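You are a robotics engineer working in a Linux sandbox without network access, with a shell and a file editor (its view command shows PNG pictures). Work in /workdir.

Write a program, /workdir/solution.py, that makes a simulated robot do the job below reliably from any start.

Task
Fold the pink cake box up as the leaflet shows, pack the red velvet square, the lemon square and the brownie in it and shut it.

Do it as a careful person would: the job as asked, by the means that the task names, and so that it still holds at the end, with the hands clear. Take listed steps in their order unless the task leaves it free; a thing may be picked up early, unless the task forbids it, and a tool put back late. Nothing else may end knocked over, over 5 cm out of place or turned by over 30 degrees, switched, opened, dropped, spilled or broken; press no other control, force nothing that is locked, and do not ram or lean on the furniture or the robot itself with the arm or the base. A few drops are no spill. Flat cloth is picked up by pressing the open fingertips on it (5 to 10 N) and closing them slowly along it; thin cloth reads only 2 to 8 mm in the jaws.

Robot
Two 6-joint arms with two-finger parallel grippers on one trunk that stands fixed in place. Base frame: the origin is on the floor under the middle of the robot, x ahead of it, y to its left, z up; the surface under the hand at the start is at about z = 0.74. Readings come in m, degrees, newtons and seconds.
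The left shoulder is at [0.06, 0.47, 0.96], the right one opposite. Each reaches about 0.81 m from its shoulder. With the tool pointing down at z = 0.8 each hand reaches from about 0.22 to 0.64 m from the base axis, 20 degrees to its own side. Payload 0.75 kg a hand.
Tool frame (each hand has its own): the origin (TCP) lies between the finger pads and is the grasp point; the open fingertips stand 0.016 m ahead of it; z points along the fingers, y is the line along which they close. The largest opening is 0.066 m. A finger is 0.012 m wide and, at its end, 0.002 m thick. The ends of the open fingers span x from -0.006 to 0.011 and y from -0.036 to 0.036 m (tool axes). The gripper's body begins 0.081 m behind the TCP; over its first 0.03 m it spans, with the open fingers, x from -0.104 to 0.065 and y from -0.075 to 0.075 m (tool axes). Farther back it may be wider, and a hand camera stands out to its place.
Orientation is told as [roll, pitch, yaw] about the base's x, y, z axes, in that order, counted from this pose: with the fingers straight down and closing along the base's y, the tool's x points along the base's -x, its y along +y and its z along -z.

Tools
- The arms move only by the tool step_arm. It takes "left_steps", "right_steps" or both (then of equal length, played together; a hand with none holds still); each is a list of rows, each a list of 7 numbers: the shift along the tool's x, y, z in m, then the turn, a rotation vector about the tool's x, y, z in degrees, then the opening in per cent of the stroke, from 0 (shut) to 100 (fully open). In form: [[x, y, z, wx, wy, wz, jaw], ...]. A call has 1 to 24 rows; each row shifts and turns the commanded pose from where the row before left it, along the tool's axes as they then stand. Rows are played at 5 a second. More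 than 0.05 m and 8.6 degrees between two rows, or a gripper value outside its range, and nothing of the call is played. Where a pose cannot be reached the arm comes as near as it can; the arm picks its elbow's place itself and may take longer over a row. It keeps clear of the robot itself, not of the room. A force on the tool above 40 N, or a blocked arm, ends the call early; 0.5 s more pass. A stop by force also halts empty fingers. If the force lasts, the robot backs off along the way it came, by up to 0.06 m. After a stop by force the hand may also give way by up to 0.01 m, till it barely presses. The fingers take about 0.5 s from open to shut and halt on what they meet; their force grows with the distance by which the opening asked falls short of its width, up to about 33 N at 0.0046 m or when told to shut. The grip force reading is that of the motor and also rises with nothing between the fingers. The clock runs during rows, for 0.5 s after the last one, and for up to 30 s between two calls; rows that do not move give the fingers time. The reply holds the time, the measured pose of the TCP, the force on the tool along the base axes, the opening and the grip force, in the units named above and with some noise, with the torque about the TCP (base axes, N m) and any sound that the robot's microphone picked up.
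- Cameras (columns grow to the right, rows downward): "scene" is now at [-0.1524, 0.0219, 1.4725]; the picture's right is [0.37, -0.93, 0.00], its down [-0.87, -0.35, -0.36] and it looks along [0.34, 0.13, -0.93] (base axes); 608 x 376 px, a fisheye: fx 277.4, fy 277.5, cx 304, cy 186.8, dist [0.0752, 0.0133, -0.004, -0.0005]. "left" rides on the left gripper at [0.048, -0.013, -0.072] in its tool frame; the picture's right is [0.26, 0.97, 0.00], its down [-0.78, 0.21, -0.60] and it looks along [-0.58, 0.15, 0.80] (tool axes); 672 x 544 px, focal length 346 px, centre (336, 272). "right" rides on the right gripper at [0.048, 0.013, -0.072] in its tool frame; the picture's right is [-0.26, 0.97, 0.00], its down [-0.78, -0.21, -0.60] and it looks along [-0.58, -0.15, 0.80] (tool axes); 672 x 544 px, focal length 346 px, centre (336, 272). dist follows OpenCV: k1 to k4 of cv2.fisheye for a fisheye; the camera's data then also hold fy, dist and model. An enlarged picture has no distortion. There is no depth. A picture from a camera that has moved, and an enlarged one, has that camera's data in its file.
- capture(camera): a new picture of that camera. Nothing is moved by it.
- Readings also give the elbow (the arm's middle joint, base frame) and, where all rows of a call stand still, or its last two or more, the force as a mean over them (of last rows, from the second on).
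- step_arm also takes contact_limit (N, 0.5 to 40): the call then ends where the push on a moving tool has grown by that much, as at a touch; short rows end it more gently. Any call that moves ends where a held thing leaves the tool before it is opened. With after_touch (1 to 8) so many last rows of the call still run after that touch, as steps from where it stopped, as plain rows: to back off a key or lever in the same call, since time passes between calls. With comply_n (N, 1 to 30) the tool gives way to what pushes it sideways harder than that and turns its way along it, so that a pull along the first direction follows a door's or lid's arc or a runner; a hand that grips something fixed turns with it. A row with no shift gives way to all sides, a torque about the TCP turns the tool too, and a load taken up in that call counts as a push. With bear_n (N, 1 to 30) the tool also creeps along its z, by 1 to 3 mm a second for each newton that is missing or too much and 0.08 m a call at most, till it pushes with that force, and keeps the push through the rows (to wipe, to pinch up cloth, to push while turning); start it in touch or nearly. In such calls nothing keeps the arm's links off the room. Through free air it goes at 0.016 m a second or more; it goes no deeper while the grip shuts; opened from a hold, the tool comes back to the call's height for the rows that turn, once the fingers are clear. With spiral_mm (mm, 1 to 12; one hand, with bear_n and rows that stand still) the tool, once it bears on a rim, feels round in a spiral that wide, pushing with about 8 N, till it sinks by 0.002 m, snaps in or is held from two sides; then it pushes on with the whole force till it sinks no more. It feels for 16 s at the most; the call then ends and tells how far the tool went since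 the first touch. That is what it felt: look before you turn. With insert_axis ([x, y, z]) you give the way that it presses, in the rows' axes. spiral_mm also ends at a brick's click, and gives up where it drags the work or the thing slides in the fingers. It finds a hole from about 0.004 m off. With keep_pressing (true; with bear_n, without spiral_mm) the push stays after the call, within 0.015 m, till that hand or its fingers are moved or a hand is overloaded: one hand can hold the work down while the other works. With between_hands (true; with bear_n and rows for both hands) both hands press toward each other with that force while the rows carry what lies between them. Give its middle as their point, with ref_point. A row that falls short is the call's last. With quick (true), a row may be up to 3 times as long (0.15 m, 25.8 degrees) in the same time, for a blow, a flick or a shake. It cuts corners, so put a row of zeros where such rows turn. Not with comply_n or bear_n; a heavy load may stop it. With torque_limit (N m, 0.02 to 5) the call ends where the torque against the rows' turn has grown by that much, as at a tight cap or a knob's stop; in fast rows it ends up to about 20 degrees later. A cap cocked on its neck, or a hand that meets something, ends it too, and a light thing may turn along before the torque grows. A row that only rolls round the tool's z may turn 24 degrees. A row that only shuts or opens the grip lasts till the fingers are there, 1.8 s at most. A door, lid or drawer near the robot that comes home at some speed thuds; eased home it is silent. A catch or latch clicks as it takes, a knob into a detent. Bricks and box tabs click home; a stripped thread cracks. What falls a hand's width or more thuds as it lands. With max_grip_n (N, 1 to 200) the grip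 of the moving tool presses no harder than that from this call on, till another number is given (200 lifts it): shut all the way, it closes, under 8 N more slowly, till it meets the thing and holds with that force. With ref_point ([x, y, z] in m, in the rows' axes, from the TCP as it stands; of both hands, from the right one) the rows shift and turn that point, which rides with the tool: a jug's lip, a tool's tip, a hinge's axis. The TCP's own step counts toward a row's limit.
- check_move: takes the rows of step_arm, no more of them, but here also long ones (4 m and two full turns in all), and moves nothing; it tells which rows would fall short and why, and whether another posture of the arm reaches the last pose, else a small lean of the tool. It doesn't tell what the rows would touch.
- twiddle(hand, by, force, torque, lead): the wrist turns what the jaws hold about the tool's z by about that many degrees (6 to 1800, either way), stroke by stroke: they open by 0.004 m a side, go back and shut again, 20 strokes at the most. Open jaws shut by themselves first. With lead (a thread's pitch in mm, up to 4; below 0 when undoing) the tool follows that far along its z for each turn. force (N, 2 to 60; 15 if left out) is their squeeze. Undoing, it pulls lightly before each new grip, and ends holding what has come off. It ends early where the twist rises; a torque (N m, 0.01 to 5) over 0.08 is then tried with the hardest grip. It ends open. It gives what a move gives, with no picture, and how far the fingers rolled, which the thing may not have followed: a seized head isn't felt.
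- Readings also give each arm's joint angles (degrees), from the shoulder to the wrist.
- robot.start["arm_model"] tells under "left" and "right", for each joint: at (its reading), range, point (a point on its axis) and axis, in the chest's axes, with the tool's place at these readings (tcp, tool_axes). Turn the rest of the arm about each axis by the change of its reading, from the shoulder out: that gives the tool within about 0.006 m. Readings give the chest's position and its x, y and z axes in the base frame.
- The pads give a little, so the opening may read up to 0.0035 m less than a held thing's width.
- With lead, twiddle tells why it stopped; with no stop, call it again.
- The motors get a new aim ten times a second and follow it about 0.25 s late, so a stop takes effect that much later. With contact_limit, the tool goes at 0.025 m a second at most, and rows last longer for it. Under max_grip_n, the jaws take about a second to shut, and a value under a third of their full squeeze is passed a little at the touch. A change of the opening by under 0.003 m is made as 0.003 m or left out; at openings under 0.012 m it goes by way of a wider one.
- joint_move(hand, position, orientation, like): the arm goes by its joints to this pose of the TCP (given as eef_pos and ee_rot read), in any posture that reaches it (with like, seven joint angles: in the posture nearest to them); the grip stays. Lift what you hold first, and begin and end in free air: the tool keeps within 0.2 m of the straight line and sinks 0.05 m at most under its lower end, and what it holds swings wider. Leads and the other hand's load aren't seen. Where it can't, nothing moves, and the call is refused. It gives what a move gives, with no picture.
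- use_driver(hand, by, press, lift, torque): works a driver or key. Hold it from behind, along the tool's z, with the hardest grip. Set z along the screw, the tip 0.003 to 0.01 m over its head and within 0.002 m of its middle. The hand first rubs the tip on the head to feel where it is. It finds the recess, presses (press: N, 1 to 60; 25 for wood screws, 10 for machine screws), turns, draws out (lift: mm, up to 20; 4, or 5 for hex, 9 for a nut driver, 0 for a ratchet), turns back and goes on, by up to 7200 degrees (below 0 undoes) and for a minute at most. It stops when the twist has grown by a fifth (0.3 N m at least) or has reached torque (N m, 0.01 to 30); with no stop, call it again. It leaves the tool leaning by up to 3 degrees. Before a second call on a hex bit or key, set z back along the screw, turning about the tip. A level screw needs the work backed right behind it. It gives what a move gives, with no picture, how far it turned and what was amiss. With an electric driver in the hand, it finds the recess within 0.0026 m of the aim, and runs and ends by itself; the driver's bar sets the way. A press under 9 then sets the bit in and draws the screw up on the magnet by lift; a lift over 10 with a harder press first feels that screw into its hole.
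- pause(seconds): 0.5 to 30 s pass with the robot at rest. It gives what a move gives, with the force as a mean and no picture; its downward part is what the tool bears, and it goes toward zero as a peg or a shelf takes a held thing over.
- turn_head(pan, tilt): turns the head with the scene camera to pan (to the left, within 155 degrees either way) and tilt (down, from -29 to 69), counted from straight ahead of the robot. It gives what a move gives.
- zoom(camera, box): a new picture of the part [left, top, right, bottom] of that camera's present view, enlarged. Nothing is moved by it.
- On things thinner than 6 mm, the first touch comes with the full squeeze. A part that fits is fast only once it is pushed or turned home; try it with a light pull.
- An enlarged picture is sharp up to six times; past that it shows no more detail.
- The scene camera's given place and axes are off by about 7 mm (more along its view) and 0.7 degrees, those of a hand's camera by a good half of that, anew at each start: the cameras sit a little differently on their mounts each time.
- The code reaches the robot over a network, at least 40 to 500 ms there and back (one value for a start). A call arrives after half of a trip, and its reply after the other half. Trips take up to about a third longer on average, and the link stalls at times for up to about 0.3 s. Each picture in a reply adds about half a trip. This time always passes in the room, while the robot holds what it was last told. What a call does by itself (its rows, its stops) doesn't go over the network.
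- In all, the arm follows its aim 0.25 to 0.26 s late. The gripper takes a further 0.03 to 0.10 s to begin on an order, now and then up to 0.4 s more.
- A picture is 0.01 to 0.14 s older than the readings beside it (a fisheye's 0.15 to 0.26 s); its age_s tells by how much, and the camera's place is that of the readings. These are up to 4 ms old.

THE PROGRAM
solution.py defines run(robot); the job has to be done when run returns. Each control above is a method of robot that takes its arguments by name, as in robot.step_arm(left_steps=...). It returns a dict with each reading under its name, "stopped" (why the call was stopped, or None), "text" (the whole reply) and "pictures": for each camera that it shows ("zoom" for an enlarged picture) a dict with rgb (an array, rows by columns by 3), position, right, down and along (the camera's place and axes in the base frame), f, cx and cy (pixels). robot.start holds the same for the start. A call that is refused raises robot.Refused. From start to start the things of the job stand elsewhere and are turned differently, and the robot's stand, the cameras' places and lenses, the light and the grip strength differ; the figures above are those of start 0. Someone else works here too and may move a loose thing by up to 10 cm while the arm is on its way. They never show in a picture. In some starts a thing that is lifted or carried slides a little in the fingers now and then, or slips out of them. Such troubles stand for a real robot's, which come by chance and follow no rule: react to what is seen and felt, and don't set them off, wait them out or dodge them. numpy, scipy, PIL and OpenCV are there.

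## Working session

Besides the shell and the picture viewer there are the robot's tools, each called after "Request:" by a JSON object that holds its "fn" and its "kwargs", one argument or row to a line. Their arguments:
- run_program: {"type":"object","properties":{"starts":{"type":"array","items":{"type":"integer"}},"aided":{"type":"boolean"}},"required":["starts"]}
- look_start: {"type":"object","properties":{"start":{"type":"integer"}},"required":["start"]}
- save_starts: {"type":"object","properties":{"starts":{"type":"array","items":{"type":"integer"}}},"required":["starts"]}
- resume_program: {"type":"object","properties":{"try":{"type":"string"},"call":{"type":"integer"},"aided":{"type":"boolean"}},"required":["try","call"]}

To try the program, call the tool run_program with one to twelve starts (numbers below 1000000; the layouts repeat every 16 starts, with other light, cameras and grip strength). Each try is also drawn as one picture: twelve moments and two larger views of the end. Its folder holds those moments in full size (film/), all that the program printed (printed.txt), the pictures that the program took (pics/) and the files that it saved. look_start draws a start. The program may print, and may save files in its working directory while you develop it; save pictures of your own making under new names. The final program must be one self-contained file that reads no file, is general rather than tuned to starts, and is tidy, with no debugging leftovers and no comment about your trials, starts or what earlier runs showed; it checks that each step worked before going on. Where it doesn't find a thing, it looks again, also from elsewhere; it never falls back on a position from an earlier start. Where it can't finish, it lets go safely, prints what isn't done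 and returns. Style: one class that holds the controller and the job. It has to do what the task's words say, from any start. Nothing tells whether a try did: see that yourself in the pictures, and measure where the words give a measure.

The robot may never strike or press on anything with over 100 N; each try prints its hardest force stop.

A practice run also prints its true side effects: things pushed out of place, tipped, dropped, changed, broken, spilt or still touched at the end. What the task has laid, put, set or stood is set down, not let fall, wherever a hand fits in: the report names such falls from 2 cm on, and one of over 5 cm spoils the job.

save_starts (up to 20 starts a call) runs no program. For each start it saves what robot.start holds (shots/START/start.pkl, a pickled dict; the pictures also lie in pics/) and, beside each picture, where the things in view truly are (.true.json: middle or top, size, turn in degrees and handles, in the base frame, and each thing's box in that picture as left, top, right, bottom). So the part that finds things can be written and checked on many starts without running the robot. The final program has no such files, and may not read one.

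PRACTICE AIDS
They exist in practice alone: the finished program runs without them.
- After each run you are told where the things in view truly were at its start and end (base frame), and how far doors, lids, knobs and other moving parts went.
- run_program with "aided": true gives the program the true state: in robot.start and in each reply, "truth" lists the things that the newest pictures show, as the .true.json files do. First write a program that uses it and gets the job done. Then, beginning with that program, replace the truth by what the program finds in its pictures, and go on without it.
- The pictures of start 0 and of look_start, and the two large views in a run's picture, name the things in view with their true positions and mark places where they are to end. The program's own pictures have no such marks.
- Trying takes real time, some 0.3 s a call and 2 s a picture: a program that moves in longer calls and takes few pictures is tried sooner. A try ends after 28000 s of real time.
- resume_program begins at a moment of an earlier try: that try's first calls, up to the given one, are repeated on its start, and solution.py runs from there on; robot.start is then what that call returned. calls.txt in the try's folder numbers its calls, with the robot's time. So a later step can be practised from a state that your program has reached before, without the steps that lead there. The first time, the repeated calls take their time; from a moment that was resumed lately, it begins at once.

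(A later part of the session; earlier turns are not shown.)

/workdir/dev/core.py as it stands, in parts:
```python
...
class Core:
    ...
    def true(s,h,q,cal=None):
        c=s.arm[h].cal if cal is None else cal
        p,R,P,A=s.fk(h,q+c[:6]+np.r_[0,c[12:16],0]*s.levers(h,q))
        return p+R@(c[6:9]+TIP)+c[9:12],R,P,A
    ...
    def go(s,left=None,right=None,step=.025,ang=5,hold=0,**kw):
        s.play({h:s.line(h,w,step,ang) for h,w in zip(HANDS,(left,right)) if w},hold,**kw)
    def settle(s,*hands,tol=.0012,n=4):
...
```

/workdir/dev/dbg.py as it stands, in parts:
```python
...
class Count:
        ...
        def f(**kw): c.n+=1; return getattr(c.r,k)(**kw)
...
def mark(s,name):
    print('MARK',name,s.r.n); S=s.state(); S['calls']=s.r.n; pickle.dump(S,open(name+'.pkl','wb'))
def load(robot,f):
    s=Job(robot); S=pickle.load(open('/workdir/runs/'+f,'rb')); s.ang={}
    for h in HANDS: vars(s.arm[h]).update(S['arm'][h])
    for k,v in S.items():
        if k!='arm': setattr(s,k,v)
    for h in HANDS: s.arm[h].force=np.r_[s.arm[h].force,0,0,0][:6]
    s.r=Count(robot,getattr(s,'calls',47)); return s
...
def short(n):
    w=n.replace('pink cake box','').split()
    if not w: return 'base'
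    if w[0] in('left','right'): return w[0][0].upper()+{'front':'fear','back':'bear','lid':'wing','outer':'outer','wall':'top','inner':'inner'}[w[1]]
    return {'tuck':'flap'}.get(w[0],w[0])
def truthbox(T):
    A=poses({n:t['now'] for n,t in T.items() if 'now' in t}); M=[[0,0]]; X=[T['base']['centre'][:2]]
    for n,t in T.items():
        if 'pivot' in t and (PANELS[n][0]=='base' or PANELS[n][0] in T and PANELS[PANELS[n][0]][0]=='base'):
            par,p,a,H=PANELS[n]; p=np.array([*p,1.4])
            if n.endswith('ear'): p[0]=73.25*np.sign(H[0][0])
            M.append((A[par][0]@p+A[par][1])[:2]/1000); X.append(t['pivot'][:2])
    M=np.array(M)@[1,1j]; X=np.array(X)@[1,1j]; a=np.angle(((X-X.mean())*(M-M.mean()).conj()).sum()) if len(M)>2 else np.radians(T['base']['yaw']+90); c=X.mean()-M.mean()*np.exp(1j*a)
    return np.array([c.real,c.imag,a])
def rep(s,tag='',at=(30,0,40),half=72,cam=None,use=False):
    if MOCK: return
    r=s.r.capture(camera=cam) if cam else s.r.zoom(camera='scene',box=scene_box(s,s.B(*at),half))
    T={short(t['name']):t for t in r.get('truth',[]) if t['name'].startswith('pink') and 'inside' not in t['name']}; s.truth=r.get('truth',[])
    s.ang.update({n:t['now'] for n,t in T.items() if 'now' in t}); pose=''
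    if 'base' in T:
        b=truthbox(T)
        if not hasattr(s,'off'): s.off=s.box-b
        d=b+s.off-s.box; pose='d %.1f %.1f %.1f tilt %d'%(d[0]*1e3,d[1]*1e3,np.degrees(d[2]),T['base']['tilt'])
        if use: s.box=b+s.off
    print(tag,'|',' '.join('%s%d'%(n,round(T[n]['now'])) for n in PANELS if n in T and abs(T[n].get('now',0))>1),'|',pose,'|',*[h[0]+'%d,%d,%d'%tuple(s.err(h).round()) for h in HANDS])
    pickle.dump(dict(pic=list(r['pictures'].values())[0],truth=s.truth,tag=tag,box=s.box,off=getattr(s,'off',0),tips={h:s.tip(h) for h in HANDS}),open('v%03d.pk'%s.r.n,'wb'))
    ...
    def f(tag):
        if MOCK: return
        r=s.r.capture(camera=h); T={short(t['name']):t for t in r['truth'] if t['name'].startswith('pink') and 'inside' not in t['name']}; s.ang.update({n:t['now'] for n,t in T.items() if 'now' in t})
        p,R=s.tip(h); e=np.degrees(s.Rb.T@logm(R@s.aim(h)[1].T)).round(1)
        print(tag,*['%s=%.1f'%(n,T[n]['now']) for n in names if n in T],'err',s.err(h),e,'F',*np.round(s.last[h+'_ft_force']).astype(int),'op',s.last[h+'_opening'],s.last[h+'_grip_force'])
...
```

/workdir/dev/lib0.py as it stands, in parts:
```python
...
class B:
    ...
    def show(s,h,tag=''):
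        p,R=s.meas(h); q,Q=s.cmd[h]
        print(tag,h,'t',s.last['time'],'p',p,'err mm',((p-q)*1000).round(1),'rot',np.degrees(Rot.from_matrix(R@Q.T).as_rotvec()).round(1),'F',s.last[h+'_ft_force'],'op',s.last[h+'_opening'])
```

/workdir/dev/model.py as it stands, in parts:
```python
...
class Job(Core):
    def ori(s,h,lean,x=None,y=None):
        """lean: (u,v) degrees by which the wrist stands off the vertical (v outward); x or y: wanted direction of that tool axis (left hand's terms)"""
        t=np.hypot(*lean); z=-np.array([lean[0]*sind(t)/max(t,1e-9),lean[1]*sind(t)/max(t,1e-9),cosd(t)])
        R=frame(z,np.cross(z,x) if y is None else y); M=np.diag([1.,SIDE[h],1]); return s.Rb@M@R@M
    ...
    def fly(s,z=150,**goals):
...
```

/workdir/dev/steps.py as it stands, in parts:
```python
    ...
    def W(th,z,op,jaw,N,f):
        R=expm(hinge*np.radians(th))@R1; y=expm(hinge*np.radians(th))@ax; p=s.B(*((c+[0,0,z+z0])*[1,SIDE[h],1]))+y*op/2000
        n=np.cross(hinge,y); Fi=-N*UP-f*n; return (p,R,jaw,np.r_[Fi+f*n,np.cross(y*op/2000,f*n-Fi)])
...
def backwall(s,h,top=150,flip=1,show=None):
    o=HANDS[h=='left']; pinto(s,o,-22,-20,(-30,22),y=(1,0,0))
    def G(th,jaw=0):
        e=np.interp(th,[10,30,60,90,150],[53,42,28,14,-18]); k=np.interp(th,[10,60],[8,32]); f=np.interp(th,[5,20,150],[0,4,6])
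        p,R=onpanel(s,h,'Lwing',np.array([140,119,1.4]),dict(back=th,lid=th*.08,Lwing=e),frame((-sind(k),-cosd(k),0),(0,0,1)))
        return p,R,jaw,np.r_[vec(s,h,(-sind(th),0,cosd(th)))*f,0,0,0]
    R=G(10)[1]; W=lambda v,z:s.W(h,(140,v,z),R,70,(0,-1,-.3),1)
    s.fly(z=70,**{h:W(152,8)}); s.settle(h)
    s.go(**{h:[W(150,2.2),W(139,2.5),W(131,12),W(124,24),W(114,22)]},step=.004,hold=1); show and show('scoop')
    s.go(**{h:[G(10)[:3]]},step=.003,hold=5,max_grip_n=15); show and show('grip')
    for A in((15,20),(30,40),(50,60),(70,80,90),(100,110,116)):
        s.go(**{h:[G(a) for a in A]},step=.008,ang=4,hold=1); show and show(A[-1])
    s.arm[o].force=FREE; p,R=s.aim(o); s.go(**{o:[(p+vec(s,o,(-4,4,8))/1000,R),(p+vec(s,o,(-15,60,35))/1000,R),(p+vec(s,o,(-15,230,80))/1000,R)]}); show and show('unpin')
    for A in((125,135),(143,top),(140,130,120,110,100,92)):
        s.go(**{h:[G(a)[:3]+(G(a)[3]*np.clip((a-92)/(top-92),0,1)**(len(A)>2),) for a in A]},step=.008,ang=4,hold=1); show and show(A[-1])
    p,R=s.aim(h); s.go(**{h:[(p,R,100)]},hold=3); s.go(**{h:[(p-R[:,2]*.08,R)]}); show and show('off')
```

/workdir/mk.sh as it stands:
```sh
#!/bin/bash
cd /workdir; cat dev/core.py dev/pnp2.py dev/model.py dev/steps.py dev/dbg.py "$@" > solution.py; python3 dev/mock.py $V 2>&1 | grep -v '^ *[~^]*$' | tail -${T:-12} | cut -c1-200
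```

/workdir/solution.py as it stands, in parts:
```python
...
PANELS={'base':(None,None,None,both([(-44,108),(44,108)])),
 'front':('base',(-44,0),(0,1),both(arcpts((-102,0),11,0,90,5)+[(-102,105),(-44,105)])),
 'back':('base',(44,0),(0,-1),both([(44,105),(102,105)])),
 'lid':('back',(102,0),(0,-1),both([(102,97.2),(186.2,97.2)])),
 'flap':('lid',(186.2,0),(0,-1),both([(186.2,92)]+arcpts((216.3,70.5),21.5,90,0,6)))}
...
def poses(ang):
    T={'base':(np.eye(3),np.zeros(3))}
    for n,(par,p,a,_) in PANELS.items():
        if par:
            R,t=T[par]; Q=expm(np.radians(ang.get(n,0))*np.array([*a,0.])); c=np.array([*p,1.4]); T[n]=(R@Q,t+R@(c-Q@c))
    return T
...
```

```bash
cd /workdir && cat dev/mock.py dev/pnp2.py dev/top.py mont.py; cat runs/025_start7/printed.txt | head -60; ls runs/025_start7 runs/025_start7/pics
```

```text
"""dry run of solution.py: perfect tracking, no pictures; prints clearances"""
import sys,os,pickle,numpy as np,itertools,traceback
from scipy.spatial import cKDTree
os.chdir('/tmp'); G={'__name__':'m'}; exec(compile(open('/workdir/solution.py').read(),'/workdir/solution.py','exec'),G)
def boxpts(x,y,z,d=10):
    A=[np.linspace(a,b,int((b-a)/d)+2) for a,b in(x,y,z)]; P=np.array(list(itertools.product(*A))); return P[((P==P.min(0))|(P==P.max(0))).any(1)]
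BODY=np.vstack([boxpts((-38,22),(-75,75),(-123,-97)),boxpts((22,66),(-24,24),(-115,-92)),boxpts((-122,-70),(-22,22),(-162,-113)),boxpts((-70,20),(-25,25),(-162,-123)),boxpts((-32,32),(-32,32),(-250,-162),15)])
def cloud(s,h,q,jaw):
    F=[(x,g*(jaw*.33+y),-d) for d in range(0,97,8) for g in(1,-1) for x in(-4.9-.35*min(d,70),0,4.9+.25*min(d,70)) for y in(.09*min(d,60),2.2+.42*min(d,55))]
    p,R,P,A=s.true(h,q); return p+np.vstack([BODY,F])@R.T/1000,len(BODY),P
class Mock:
    class Refused(Exception): pass
    def __init__(m):
        m.start=pickle.load(open('/workdir/shots/7/start.pkl','rb')); m.start['truth']=[]; m.n=0
    def reply(m):
        m.n+=1; r=dict(m.start); r['stopped']=None; r['text']='time'
        for h in G['HANDS']:
            q=m.s.arm[h].q; p,R=m.s.fk(h,q)[:2]; r[h+'_eef_pos']=p; r[h+'_ee_rot']=G['R2rpy'](R); r[h+'_joint angles']=np.degrees(np.insert(q,2,0)); r[h+'_opening']=m.s.arm[h].jaw*.00066
        return r
    def __getattr__(m,k): return lambda **kw:m.reply()
m=Mock(); old=G['load']; seen={}
def load(robot,f):
    m.s=s=old(robot,f); s.last=m.reply(); s.snap=lambda h:None; play=s.play
    def checked(paths,hold=0,**kw):
        fr=traceback.extract_stack(); where=' < '.join(f'{f.name}:{f.lineno}' for f in fr[-2:0:-1][:3])
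        for k in range(max(map(len,paths.values()))):
            C={h:cloud(s,h,*(paths[h][min(k,len(paths[h])-1)][:2] if h in paths else (s.arm[h].q,s.arm[h].jaw))) for h in G['HANDS']}
            D={'hands':(cKDTree(C['left'][0]).query(C['right'][0],distance_upper_bound=.03)[0].min(),.015)}
            for h,(X,n,P) in C.items():
                D[h+' body-table']=(X[:n,2].min()-.74,.012); D[h+' platform']=(np.maximum(X[:,0]-.185,X[:,2]-.843).min(),.006)
            for k2,(d,lim) in D.items():
                if d<lim: seen[k2,where]=min(seen.get((k2,where),1),d)
        play(paths,hold,**kw)
    s.play=checked; return s
G['load']=load; G['print']=(lambda *a,**k:None) if len(sys.argv)<2 else print; G['MOCK']=True
try: G['run'](m); print('mock ok',m.n,'calls')
finally:
    for (k,w),d in seen.items(): print('CLEAR %s %.0f mm @ %s'%(k,d*1e3,w))
def outline():
    arc=lambda c,r,a0,a1,n:[(c[0]+r*np.cos(a),c[1]+r*np.sin(a)) for a in np.radians(np.linspace(a0,a1,n))]
    H=arc((-102,0),11,0,90,5)+[(-102,105),(-99.3,105),(-99.3,119),(-84.3,144),(-50.8,144),(-47.2,140.5),None,(-45.3,144),(-45.3,165.5),(-41.6,165.5),(-41.6,173),(-38.6,227.6),(-9.6,227.6),None,(9.6,227.6),(38.6,227.6),(41.6,173),(41.6,165.5),(45.3,165.5),(45.3,144),None,(47.2,140.5),(50.8,144),(84.3,144),(99.3,119),(99.3,108),None,(105.7,106),(109.3,115),(122.3,131),(141,145),(162.8,145),(178.8,97.2),(186.2,97.2),(186.2,92)]+arc((216.3,70.5),21.5,90,0,6)+[(237.8,0)]+[None,(-10.5,98.8),(10.5,98.8),(10.5,103.2),(-10.5,103.2),(-10.5,98.8)][::1]
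    P=[];N=[];ID=[]
    for k,(a,b) in enumerate(zip(H,H[1:])):
        if a is None or b is None: continue
        a=np.array(a);b=np.array(b);L=np.linalg.norm(b-a)
        if L<4: continue
        t=(b-a)/L; n=np.array([-t[1],t[0]]); m=max(1,int(L/4))
        for j in range(m):
            p=a+(b-a)*(j+.5)/m
            for sg in(1,-1): P.append([p[0],sg*p[1],0]);N.append([n[0],sg*n[1],0]);ID.append(k)
    return np.array(P)/1000,np.array(N),np.array(ID),H
def fitcam(c,X,N,R=None,p=None):
    rgb=cv2.GaussianBlur(c['rgb'].astype('f4'),(0,0),0.8); S=rgb[...,0]-rgb[...,1]
    dark=cv2.dilate(cv2.morphologyEx((rgb.max(2)<75).astype('u1'),cv2.MORPH_OPEN,np.ones((9,9),'u1')),np.ones((9,9),'u1')).astype('f4')
    R=camR(c) if R is None else R; p=np.array(c['position']) if p is None else p; h,w=S.shape
    for W in(60,50,40,30,20,14,8,5,4,4):
        uv,z=proj(c,R,p,X); n=proj(c,R,p,X+N*1e-3)[0]-uv; t=proj(c,R,p,X+np.cross(N,[0,0,1])*1e-3)[0]-uv
        nn=np.column_stack([-t[:,1],t[:,0]]); nn*=np.sign((nn*n).sum(1))[:,None]/np.linalg.norm(nn,axis=1)[:,None]
        ok=(z>0.03)&(uv[:,0]>3)&(uv[:,0]<w-3)&(uv[:,1]>3)&(uv[:,1]<h-3)
        k=np.arange(-W-1,W+1.1,.5); Q=uv[:,None]+nn[:,None]*k[None,:,None]
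        s=samp(S,Q); g=s[:,:-4]-s[:,4:]; g[samp(dark,Q)[:,2:-2]>0]=0; kk=k[2:-2]
        j=(g*np.exp(-.5*(kk/W)**2)).argmax(1); I=np.arange(len(X)); gm=g[I,j]; ok&=(gm>15)&(j>0)&(j<len(kk)-1)
        j=np.clip(j,1,len(kk)-2); a,b_,d=g[I,j-1],g[I,j],g[I,j+1]; r=kk[j]+.5*np.clip(.5*(a-d)/np.minimum(a-2*b_+d,-1e-3),-1,1)
        if ok.sum()<20: return None
        J=np.zeros((len(X),6))
        for i in range(6):
            e=np.zeros(6);e[i]=1e-5; J[:,i]=((proj(c,Rot.from_rotvec(e[3:]).as_matrix()@R,p+e[:3],X)[0]-uv)*nn).sum(1)/1e-5
        x=np.zeros(6); sc=max(W/4,.7)
        for it in range(6):
            wt=ok/(1+((r-J@x)/sc)**2); Hh=(J*wt[:,None]).T@J+np.diag([1/.01**2]*3+[1/.08**2]*3)*sc**2*(W>10); x=np.linalg.solve(Hh,(J*wt[:,None]).T@r)
        R=Rot.from_rotvec(x[3:]).as_matrix()@R; p=p+x[:3]
    res=r-J@x; good=ok&(np.abs(res)<1.5)
    return dict(R=R,p=p,n=good.sum(),nok=ok.sum(),rms=res[good].std(),res=res,good=good,mm=res/np.abs((n*nn).sum(1)),cov=np.linalg.inv(Hh)*.25)
import pickle,json,numpy as np,cv2,sys
ims=[]
for n in range(16):
    S=pickle.load(open(f'/workdir/shots/{n}/start.pkl','rb')); c=S['pictures']['scene']
    xs=np.arange(.8,.12,-.0025); ys=np.arange(.55,-.55,-.0025)
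    X=np.stack(np.broadcast_arrays(xs[:,None],ys[None],.741),-1)-c['position']
    x=np.stack([X@c['right'],X@c['down']],-1)/(X@c['along'])[...,None]
    uv=cv2.fisheye.distortPoints(x.reshape(1,-1,2),np.array([[c['f'],0,c['cx']],[0,c['fy'],c['cy']],[0,0,1]]),np.array(c['dist'])).reshape(x.shape).astype('f4')
    im=cv2.remap(c['rgb'],uv[...,0],uv[...,1],cv2.INTER_CUBIC); cv2.putText(im,str(n),(5,20),0,.6,(0,255,0),2)
    for xx in(.2,.4,.6): cv2.line(im,(0,int((.8-xx)/.0025)),(8,int((.8-xx)/.0025)),(255,255,0))
    cv2.line(im,(220,262),(220,272),(255,255,0))
    ims.append(im)
cv2.imwrite('/tmp/top.png',np.vstack([np.hstack(ims[k:k+4]) for k in range(0,16,4)])[...,::-1])
#!/usr/bin/env python3
"""mont.py out cols scale files... : montage"""
import sys
from PIL import Image, ImageDraw
out,cols,sc=sys.argv[1],int(sys.argv[2]),float(sys.argv[3]); fs=sys.argv[4:]
ims=[Image.open(f).convert('RGB') for f in fs]
ims=[i.resize((int(i.width*sc),int(i.height*sc)),Image.LANCZOS) for i in ims]
w=max(i.width for i in ims);h=max(i.height for i in ims)
W=Image.new('RGB',(w*cols,h*((len(ims)+cols-1)//cols)))
for k,i in enumerate(ims):
    ImageDraw.Draw(i).text((3,3),fs[k].split('/')[-1][:-4],fill=(0,255,0))
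    W.paste(i,((k%cols)*w,(k//cols)*h))
W.save(out)
front |  | d 6.4 -0.2 0.4 tilt 0 | l0,-2,1 r0,0,-1
wing | Rwing5 | d -3.8 2.1 1.1 tilt 0 | l-1,-1,-1 r0,0,-5
MARK a 76
scoop | front4 Rwing6 | d 0.1 -0.2 0.1 tilt 0 | l-1,0,-1 r0,-1,-1
grip | front4 Rwing6 | d 0.0 -0.2 0.1 tilt 0 | l-1,0,-1 r2,0,3
20 | front4 Rwing6 | d 0.1 -0.2 0.1 tilt 0 | l-1,0,-1 r1,7,11
40 | front4 Rwing6 | d 0.1 -0.2 0.1 tilt 0 | l-1,0,-1 r-4,7,9
60 | front4 Rwing6 | d 0.1 -0.2 0.1 tilt 0 | l-1,0,-1 r-10,8,6
90 | front4 Rwing6 | d 0.1 -0.2 0.1 tilt 0 | l-1,0,-1 r-17,7,-2
116 | front4 | d 0.2 -0.1 0.0 tilt 0 | l-1,0,-1 r-22,4,-13
unpin | front4 | d -3.3 3.9 -0.7 tilt 0 | l1,-5,4 r-24,4,-14
135 | front4 | d -3.3 3.9 -0.7 tilt 0 | l0,-4,3 r-21,1,-15
150 | front4 | d -3.3 3.9 -0.7 tilt 0 | l0,-4,3 r-18,-1,-16
92 | Rwing6 | d -3.2 3.9 -0.7 tilt 0 | l0,-3,4 r2,-4,2
off | Rwing6 | d -3.2 3.9 -0.7 tilt 0 | l0,-3,4 r3,0,3
MARK b 109
runs/025_start7:
a.pkl
b.pkl
calls.txt
film
film.png
pics
printed.txt
solution.py
v069.pk
v076.pk
v086.pk
v088.pk
v090.pk
v092.pk
v094.pk
v096.pk
v098.pk
v100.pk
v102.pk
v104.pk
v106.pk
v109.pk

runs/025_start7/pics:
071_zoom.json
071_zoom.png
085_scene.json
085_scene.png
086_zoom.json
086_zoom.png
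095_zoom.json
095_zoom.png
108_zoom.json
108_zoom.png
110_zoom.json
110_zoom.png
112_zoom.json
112_zoom.png
115_zoom.json
115_zoom.png
117_zoom.json
117_zoom.png
119_zoom.json
119_zoom.png
122_zoom.json
122_zoom.png
124_zoom.json
124_zoom.png
126_zoom.json
126_zoom.png
129_zoom.json
129_zoom.png
131_zoom.json
131_zoom.png
135_zoom.json
135_zoom.png
```

View /workdir/start0/pics/000_scene.png

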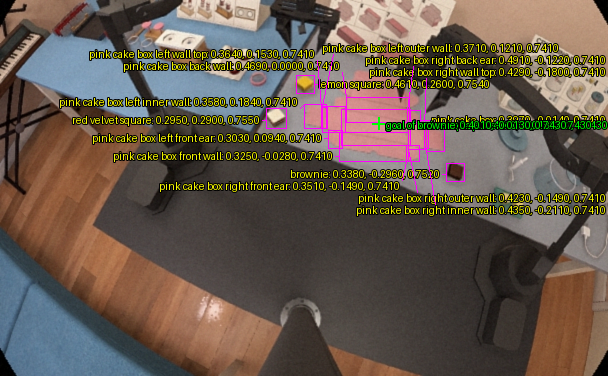

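```bash
cd /workdir && python3 mont.py /tmp/m.png 2 1 runs/025_start7/pics/{095,108,110,112}_zoom.png && python3 -c "
from PIL import Image; print(Image.open('/tmp/m.png').size)"
```

```text
(1216, 1216)
```

View /tmp/m.png

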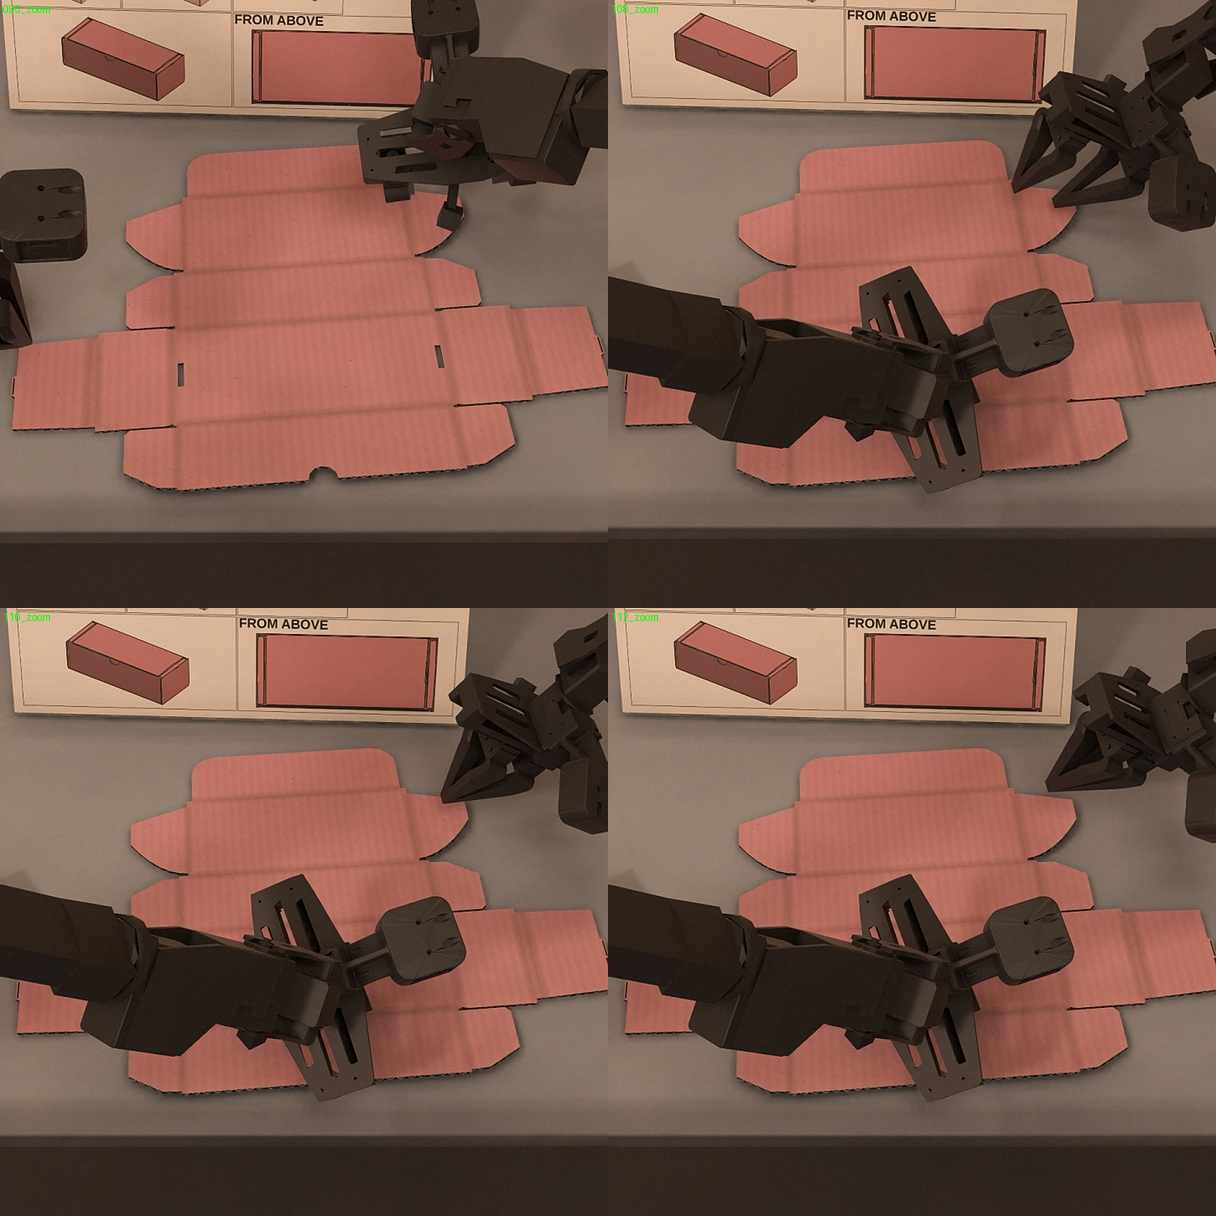

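```bash
cd /workdir && python3 - <<'E'
import re
p='dev/steps.py'; t=open(p).read()
t=t.replace("""    R=G(10)[1]; W=lambda v,z:s.W(h,(140,v,z),R,70,(0,-1,-.3),1)
    s.fly(z=70,**{h:W(152,8)}); s.settle(h)
    s.go(**{h:[W(150,2.2),W(139,2.5),W(131,12),W(124,24),W(114,22)]},step=.004,hold=1); show and show('scoop')
""","""    R=s.ori(h,(0,46),y=(0,0,1)); W=lambda u,v,z,F=0:s.W(h,(u,v,z),R,70,(0,0,-1))+(np.r_[0,0,-F,0,0,0],)
    s.fly(z=70,**{h:W(150,156,7)[:3]}); s.settle(h)
    s.go(**{h:[W(150,155,0),W(150,153,0,3),W(150,136,0,3)]},step=.003,hold=1); show and show('in')
    s.go(**{h:[W(148,130,8),W(144,124,20),W(142,116,20)]},step=.004,hold=1); show and show('scoop')
""")
open(p,'w').write(t)
E
cat > dev/e17.py <<'E'
def run(robot):
    s=load(robot,'025_start7/a.pkl'); h='right'
    backwall(s,h,show=lambda t:rep(s,t)); mark(s,'b')
E
./mk.sh dev/e17.py
```

```text
mock ok 19 calls
```

Request:
{"fn": "resume_program", "kwargs": {
  "try": "runs/025_start7",
  "call": 76,
  "aided": true
}}

```text
start 7: the program ran to its end; ended at 167 s after 36 calls; force stops 0; side effects: none; picture: runs/026_start7/film.png
truly, at the start (base frame, m): pink cake box middle [0.347, -0.011, 0.741], turned -82.0 degrees; red velvet square middle [0.338, 0.334, 0.755], turned 145.0 degrees; pink cake box inside top [0.351, -0.011, 0.743], turned -82.0 degrees; lemon square middle [0.418, 0.264, 0.754], turned 124.0 degrees; brownie middle [0.433, -0.307, 0.752], turned -84.0 degrees; pink cake box front wall middle [0.275, -0.021, 0.741], turned to -0.0 degrees (shut 90.0, open 0.0); pink cake box right front ear middle [0.294, -0.144, 0.741], turned to -0.0 degrees (shut 90.0, open 0.0); pink cake box right outer wall middle [0.367, -0.147, 0.741], turned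 to -0.0 degrees (shut 90.0, open 0.0); pink cake box right wall top middle [0.371, -0.179, 0.741], turned to -0.0 degrees (shut 90.0, open 0.0); pink cake box back wall middle [0.42, -0.001, 0.741], turned to -0.0 degrees (shut 90.0, open 0.0); pink cake box right back ear middle [0.436, -0.124, 0.741], turned to 0.0 degrees (shut 90.0, open 0.0); pink cake box left front ear middle [0.259, 0.101, 0.741], turned to -0.0 degrees (shut 90.0, open 0.0); pink cake box right inner wall middle [0.376, -0.211, 0.741], turned to 0.0 degrees (shut 90.0, open 0.0); pink cake box left outer wall middle [0.328, 0.125, 0.741], turned to -0.0 degrees (shut 90.0, open 0.0); pink cake box left back ear middle [0.401, 0.121, 0.741], turned to 0.0 degrees (shut 90.0, open 0.0); pink cake box lid middle [0.491, 0.009, 0.741], turned to -0.0 degrees (shut 90.0, open 0.0)
truly, at the end (base frame, m): pink cake box middle [0.368, 0.009, 0.741], turned -80.0 degrees; red velvet square middle [0.338, 0.334, 0.755], turned 145.0 degrees; pink cake box inside top [0.372, 0.01, 0.743], turned -80.0 degrees; lemon square middle [0.426, 0.272, 0.754], turned 140.0 degrees; brownie middle [0.433, -0.307, 0.752], turned -84.0 degrees; pink cake box left inner wall middle [0.333, 0.208, 0.743], turned to 0.1 degrees (shut 90.0, open 0.0); pink cake box left wall top middle [0.338, 0.177, 0.742], turned to 0.2 degrees (shut 90.0, open 0.0); pink cake box left lid wing middle [0.407, 0.136, 0.84], turned to 0.0 degrees (shut 90.0, open 0.0); pink cake box left outer wall middle [0.344, 0.145, 0.742], turned to 0.7 degrees (shut 90.0, open 0.0); pink cake box left back ear middle [0.395, 0.14, 0.768], turned to -2.3 degrees (shut 90.0, open 0.0); pink cake box right lid wing middle [0.444, -0.096,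 0.841], turned to 13.7 degrees (shut 90.0, open 0.0); pink cake box left front ear middle [0.276, 0.119, 0.744], turned to -0.0 degrees (shut 90.0, open 0.0); pink cake box right inner wall middle [0.404, -0.189, 0.743], turned to 0.2 degrees (shut 90.0, open 0.0); pink cake box right wall top middle [0.398, -0.158, 0.742], turned to 0.4 degrees (shut 90.0, open 0.0); pink cake box right back ear middle [0.439, -0.104, 0.768], turned to -2.3 degrees (shut 90.0, open 0.0); pink cake box right outer wall middle [0.392, -0.126, 0.742], turned to 0.4 degrees (shut 90.0, open 0.0)
truly, parts that move: pink cake box front wall turns from 90 (shut) to 0 (open) degrees: -0 at the start, -0 to 20.3 on the way, 4.2 at the end; pink cake box right front ear turns from 90 (shut) to 0 (open) degrees: -0 at the start, -0 to 1.2 on the way, 1.2 at the end; pink cake box right outer wall turns from 90 (shut) to 0 (open) degrees: -0 at the start, -0 to 1.7 on the way, 0.4 at the end; pink cake box right wall top turns from 90 (shut) to 0 (open) degrees: -0 at the start, -0 to 0.5 on the way, 0.4 at the end; pink cake box back wall turns from 90 (shut) to 0 (open) degrees: -0 at the start, -0 to 107.1 on the way, 107.1 at the end; pink cake box right back ear turns from 90 (shut) to 0 (open) degrees: 0 at the start, -13.8 to 0.1 on the way, -2.3 at the end; pink cake box left front ear turns from 90 (shut) to 0 (open) degrees: -0 at the start, -0 to -0 on the way, -0 at the end; pink cake box right inner wall turns from 90 (shut) to 0 (open) degrees: 0 at the start, 0 to 0.3 on the way, 0.2 at the end
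in | front4 Rwing5 | d 0.1 -0.2 0.1 tilt 0 | l0,0,-1 r6,-14,-3
scoop | front4 back2 Rwing28 | d 0.1 -0.2 0.1 tilt 0 | l-1,0,0 r2,-4,-6
grip | front4 back5 lid4 Rwing51 | d 0.1 -0.2 0.1 tilt 0 | l-1,0,0 r1,0,0
20 | front4 back13 lid3 Rwing48 | d 0.0 -0.2 0.0 tilt 1 | l-1,0,0 r1,1,0
40 | front4 back32 lid5 Rwing41 | d -0.2 -0.3 0.1 tilt 2 | l-1,0,0 r0,-1,1
60 | front4 back55 lid5 Rwing33 | d -0.4 -0.1 0.3 tilt 0 | l-1,0,0 r-1,-2,-1
90 | front4 back87 lid6 Rwing21 | d -0.3 0.2 0.4 tilt 0 | l-1,1,0 r-4,-4,-3
116 | front4 back107 lid6 Rwing35 | d -0.4 0.5 0.4 tilt 0 | l-1,1,-1 r-6,-1,-6
unpin | Rfear1 Rwing2 | d -9.0 18.1 -2.3 tilt 0 | l1,-4,2 r-23,5,-12
135 | Lbear-5 Rfear1 Rbear-5 Rwing-2 | d -13.4 17.9 -0.4 tilt 0 | l0,-2,2 r-18,4,-12
150 | Lbear-14 Rfear1 Rbear-14 Rwing18 | d -24.2 17.1 3.7 tilt 0 | l0,-2,2 r-15,2,-12
92 | Lbear-2 Rbear-2 Rwing19 Router2 | d 2.6 14.5 7.4 tilt 8 | l0,-1,2 r-1,-2,-1
off | Lbear-2 Rbear-2 Rwing14 | d -1.2 12.3 5.2 tilt 0 | l0,-1,2 r1,0,1
MARK b 112
```

```bash
cd /workdir && cat > zs.sh <<'E'
#!/bin/bash
# zs.sh run first count [cols scale]: montage of zoom pictures of a run
cd /workdir; f=($(ls runs/$1_*/pics/*_zoom.png)); python3 mont.py /tmp/m.png ${4:-3} ${5:-0.7} ${f[@]:$2:$3}; echo ${#f[@]}
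E
chmod +x zs.sh; ls runs/026_start7/pics | grep png | tr '\n' ' '; ./zs.sh 026 5 9
```

```text
096_zoom.png 109_scene.png 110_zoom.png 112_zoom.png 114_zoom.png 117_zoom.png 119_zoom.png 121_zoom.png 124_zoom.png 126_zoom.png 128_zoom.png 131_zoom.png 133_zoom.png 135_zoom.png 139_zoom.png 14
```

View /tmp/m.png

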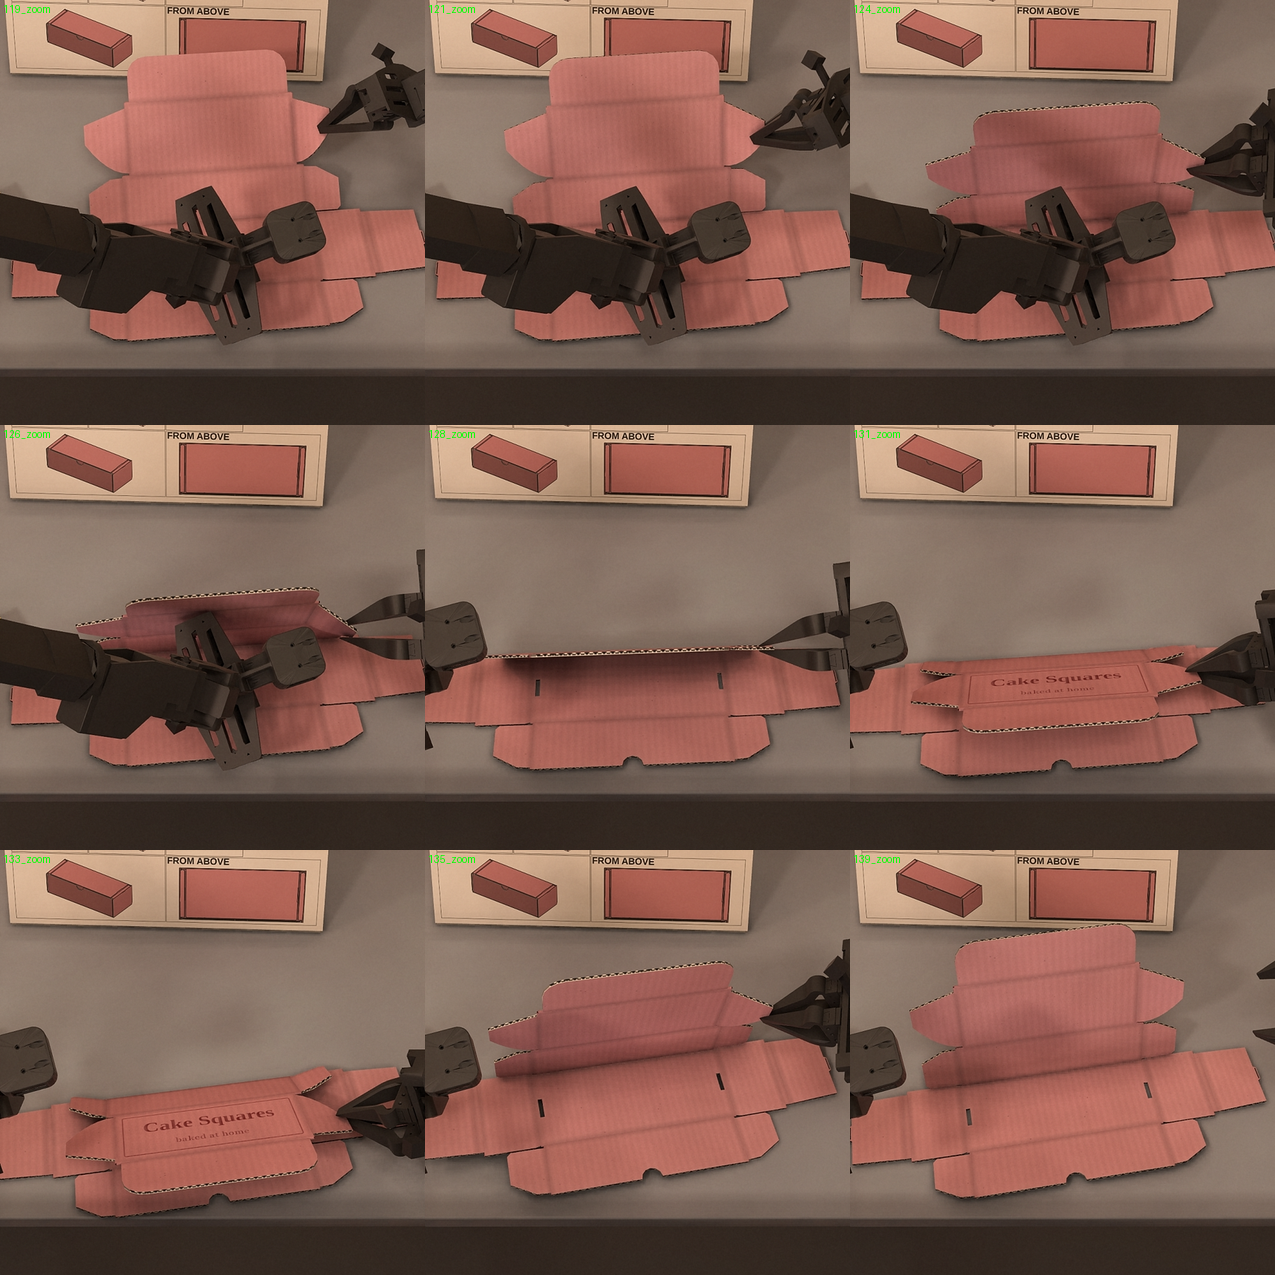

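```bash
cd /workdir && python3 - <<'E'
import pickle,glob,numpy as np
for f in sorted(glob.glob('runs/026_start7/v*.pk'))[-6:]:
    d=pickle.load(open(f,'rb')); print(d['tag'],len(d['truth']))
    for t in d['truth']:
        if any(k in t['name'] for k in('back','lid','flap')): print('   ',t['name'][14:],t.get('centre'),t.get('now'),t.get('tilt'))
print(d['truth'][3])
E
```

```text
116 16
    right lid wing [0.379, -0.116, 0.831] 35.1 None
    back wall [0.404, 0.001, 0.769] 107.1 None
    right back ear [0.416, -0.122, 0.768] 0.1 None
    lid [0.379, -0.001, 0.836] 6.4 None
    tuck flap [0.352, -0.004, 0.898] 0.1 None
    left back ear [0.393, 0.124, 0.768] 0.0 None
unpin 16
    right lid wing [0.352, -0.103, 0.823] 2.0 None
    right back ear [0.395, -0.107, 0.764] -0.2 None
    left lid wing [0.342, 0.132, 0.823] 0.0 None
135 16
    right lid wing [0.33, -0.105, 0.802] -1.7 None
    right back ear [0.39, -0.106, 0.761] -5.0 None
    left lid wing [0.311, 0.13, 0.802] 0.0 None
    left back ear [0.37, 0.14, 0.761] -5.0 None
150 16
    right lid wing [0.32, -0.108, 0.788] 17.5 None
    right back ear [0.388, -0.104, 0.762] -13.8 None
    left lid wing [0.287, 0.125, 0.794] 0.0 None
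    left back ear [0.351, 0.14, 0.762] -13.8 None
92 16
    right lid wing [0.414, -0.104, 0.849] 19.2 None
    right back ear [0.437, -0.102, 0.78] -2.3 None
    left lid wing [0.37, 0.126, 0.864] 0.0 None
    left back ear [0.384, 0.139, 0.793] -2.3 None
off 16
    left lid wing [0.407, 0.136, 0.84] 0.0 None
    left back ear [0.395, 0.14, 0.768] -2.3 None
    right lid wing [0.444, -0.096, 0.841] 13.7 None
    right back ear [0.439, -0.104, 0.768] -2.3 None
{'name': 'lemon square', 'centre': [0.426, 0.272, 0.754], 'size': [0.046, 0.046, 0.028], 'yaw': 140.0, 'tilt': 0, 'foot_top_z': [0.74, 0.768]}
```

```bash
cd /workdir && python3 - <<'E'
import pickle,glob,json,numpy as np
d=pickle.load(open('runs/026_start7/v090.pk','rb')) if 0 else pickle.load(open(sorted(glob.glob('runs/026_start7/v*.pk'))[-4],'rb'))
for t in d['truth']: print({k:(v if k!='name' else v[-18:]) for k,v in t.items() if k not in('foot_top_z',)})
C={}
for n in range(16):
  for f in glob.glob(f'shots/{n}/pics/*.true.json'):
    T=json.load(open(f)); T=T if isinstance(T,list) else list(T.values())[0]
    b=[t for t in T if t['name']=='pink cake box']
    if not b: continue
    b=b[0]; a=np.radians(b['yaw']+90)
    for t in T:
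        if t['name'].startswith('pink') and 'centre' in t:
            z=complex(*(np.array(t['centre'][:2])-b['centre'][:2]))*np.exp(-1j*a)*1000; C.setdefault(t['name'][14:],[]).append(z)
for k,v in C.items(): print(k,len(v),np.round(np.mean(v),1))
E
```

```text
{'name': 'pink cake box', 'centre': [0.356, 0.015, 0.741], 'size': [0.216, 0.088, 0.003], 'yaw': -85.0, 'tilt': 0}
{'name': 'red velvet square', 'centre': [0.338, 0.334, 0.755], 'size': [0.046, 0.046, 0.03], 'yaw': 145.0, 'tilt': 0}
{'name': 'lemon square', 'centre': [0.426, 0.272, 0.754], 'size': [0.046, 0.046, 0.028], 'yaw': 140.0, 'tilt': 0}
{'name': 'brownie', 'centre': [0.433, -0.307, 0.752], 'size': [0.046, 0.046, 0.025], 'yaw': -84.0, 'tilt': 0}
{'name': 'box right lid wing', 'centre': [0.33, -0.105, 0.802], 'handles': [[0.325, -0.126, 0.807]], 'moves': 'turns', 'axis': [0.85, 0.07, -0.53], 'pivot': [0.329, -0.084, 0.801], 'now': -1.7, 'shut_open': [90.0, 0.0]}
{'name': 'x right outer wall', 'centre': [0.367, -0.122, 0.742], 'moves': 'turns', 'axis': [-1.0, -0.08, 0.0], 'pivot': [0.364, -0.093, 0.741], 'now': 0.0, 'shut_open': [90.0, 0.0]}
{'name': 'box right wall top', 'centre': [0.369, -0.154, 0.742], 'moves': 'turns', 'axis': [-1.0, -0.08, 0.0], 'pivot': [0.369, -0.151, 0.742], 'now': 0.1, 'shut_open': [90.0, 0.0]}
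{'name': 'box right back ear', 'centre': [0.39, -0.106, 0.761], 'handles': [[0.394, -0.119, 0.759]], 'moves': 'turns', 'axis': [0.75, 0.06, -0.66], 'pivot': [0.386, -0.088, 0.761], 'now': -5.0, 'shut_open': [90.0, 0.0]}
{'name': 'ox right front ear', 'centre': [0.295, -0.114, 0.744], 'handles': [[0.299, -0.127, 0.744]], 'moves': 'turns', 'axis': [-0.99, -0.08, 0.08], 'pivot': [0.291, -0.095, 0.744], 'now': 1.2, 'shut_open': [90.0, 0.0]}
{'name': ' box left lid wing', 'centre': [0.311, 0.13, 0.802], 'handles': [[0.303, 0.149, 0.806]], 'moves': 'turns', 'axis': [-0.85, -0.07, 0.53], 'pivot': [0.314, 0.109, 0.801], 'now': 0.0, 'shut_open': [90.0, 0.0]}
{'name': 'x right inner wall', 'centre': [0.372, -0.186, 0.742], 'handles': [[0.373, -0.207, 0.742]], 'moves': 'turns', 'axis': [-1.0, -0.08, 0.0], 'pivot': [0.369, -0.158, 0.742], 'now': -0.0, 'shut_open': [90.0, 0.0]}
{'name': 'ox left inner wall', 'centre': [0.34, 0.216, 0.742], 'handles': [[0.338, 0.236, 0.742]], 'moves': 'turns', 'axis': [1.0, 0.08, 0.0], 'pivot': [0.342, 0.188, 0.742], 'now': 0.1, 'shut_open': [90.0, 0.0]}
{'name': ' box left wall top', 'centre': [0.342, 0.184, 0.742], 'moves': 'turns', 'axis': [1.0, 0.08, 0.0], 'pivot': [0.343, 0.181, 0.741], 'now': 0.1, 'shut_open': [90.0, 0.0]}
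{'name': 'ox left outer wall', 'centre': [0.345, 0.152, 0.742], 'moves': 'turns', 'axis': [1.0, 0.08, 0.0], 'pivot': [0.347, 0.123, 0.742], 'now': -0.0, 'shut_open': [90.0, 0.0]}
{'name': ' box left back ear', 'centre': [0.37, 0.14, 0.761], 'handles': [[0.373, 0.154, 0.759]], 'moves': 'turns', 'axis': [-0.75, -0.06, 0.66], 'pivot': [0.369, 0.121, 0.761], 'now': -5.0, 'shut_open': [90.0, 0.0]}
{'name': 'box left front ear', 'centre': [0.275, 0.133, 0.744], 'handles': [[0.278, 0.146, 0.743]], 'moves': 'turns', 'axis': [0.99, 0.08, -0.08], 'pivot': [0.274, 0.114, 0.744], 'now': 0.0, 'shut_open': [90.0, 0.0]}Traceback (most recent call last):
  File "<stdin>", line 8, in <module>
TypeError: 'float' object is not iterable
```

```bash
cd /workdir && python3 - <<'E'
p='dev/dbg.py'; t=open(p).read()
t=t.replace("def truthbox(T):\n    A=poses({n:t['now'] for n,t in T.items() if 'now' in t});","""def angles(T):
    A={n:t['now'] for n,t in T.items() if 'now' in t}
    if 'base' not in T: return A
    y=np.radians(T['base']['yaw']+90)
    def el(k,sg):
        X=[np.array(T[g+k]['axis'])*m*sg for g,m in(('L',1),('R',-1)) if g+k in T]
        if X: x=np.mean(X,0); return (np.degrees(np.arctan2(x[2],sg*(x[0]*np.cos(y)+x[1]*np.sin(y))))+60)%360-60
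    for n,a in(('back',el('bear',1)),('front',el('fear',-1))):
        if n not in A and a is not None: A[n]=a
    a=el('wing',1)
    if 'lid' not in A and a is not None and 'back' in A: A['lid']=a-A['back']
    return A
def truthbox(T):
    A=poses(angles(T));""")
t=t.replace("s.ang.update({n:t['now'] for n,t in T.items() if 'now' in t}); pose=''","A=angles(T); s.ang.update(A); pose=''")
t=t.replace("' '.join('%s%d'%(n,round(T[n]['now'])) for n in PANELS if n in T and abs(T[n].get('now',0))>1)","' '.join('%s%d'%(n,round(A[n])) for n in PANELS if abs(A.get(n,0))>1.5)")
t=t.replace("if 'pivot' in t and (PANELS[n][0]=='base' or PANELS[n][0] in T and PANELS[PANELS[n][0]][0]=='base'):","if 'pivot' in t and (PANELS[n][0]=='base' or PANELS[PANELS[n][0]][0]=='base' and (PANELS[n][0] in T or n.endswith('ear'))):")
open(p,'w').write(t)
E
./mk.sh dev/e17.py; python3 - <<'E'
import pickle,glob
exec(open('/workdir/solution.py').read())
for f in sorted(glob.glob('/workdir/runs/026_start7/v*.pk'))[-9:]:
    d=pickle.load(open(f,'rb')); T={short(t['name']):t for t in d['truth'] if t['name'].startswith('pink') and 'inside' not in t['name']}
    A=angles(T); print(d['tag'],{k:round(A[k],1) for k in('front','back','lid') if k in A},truthbox(T))
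E
```

```text
mock ok 19 calls
40 {'front': 4.2, 'back': 31.6, 'lid': 5.3} [ 0.369  -0.0031  0.0879]
60 {'front': 4.2, 'back': 54.6, 'lid': 5.4} [ 0.3688 -0.0029  0.0911]
90 {'front': 4.2, 'back': 86.9, 'lid': 6.5} [ 0.3688 -0.0027  0.092 ]
116 {'front': 4.2, 'back': 107.1, 'lid': 6.4} [ 0.3688 -0.0024  0.0933]
unpin {'front': np.float64(4.6), 'back': np.float64(123.5), 'lid': np.float64(3.4)} [0.36   0.0153 0.0445]
135 {'front': np.float64(4.6), 'back': np.float64(138.7), 'lid': np.float64(9.4)} [0.3557 0.015  0.0789]
150 {'front': np.float64(4.0), 'back': np.float64(143.9), 'lid': np.float64(11.9)} [0.3449 0.0143 0.1503]
92 {'front': np.float64(-1.7), 'back': np.float64(100.7), 'lid': np.float64(3.0)} [0.3716 0.0112 0.2134]
off {'front': np.float64(5.7), 'back': np.float64(80.0), 'lid': np.float64(0.7)} [0.368  0.0094 0.1766]
```

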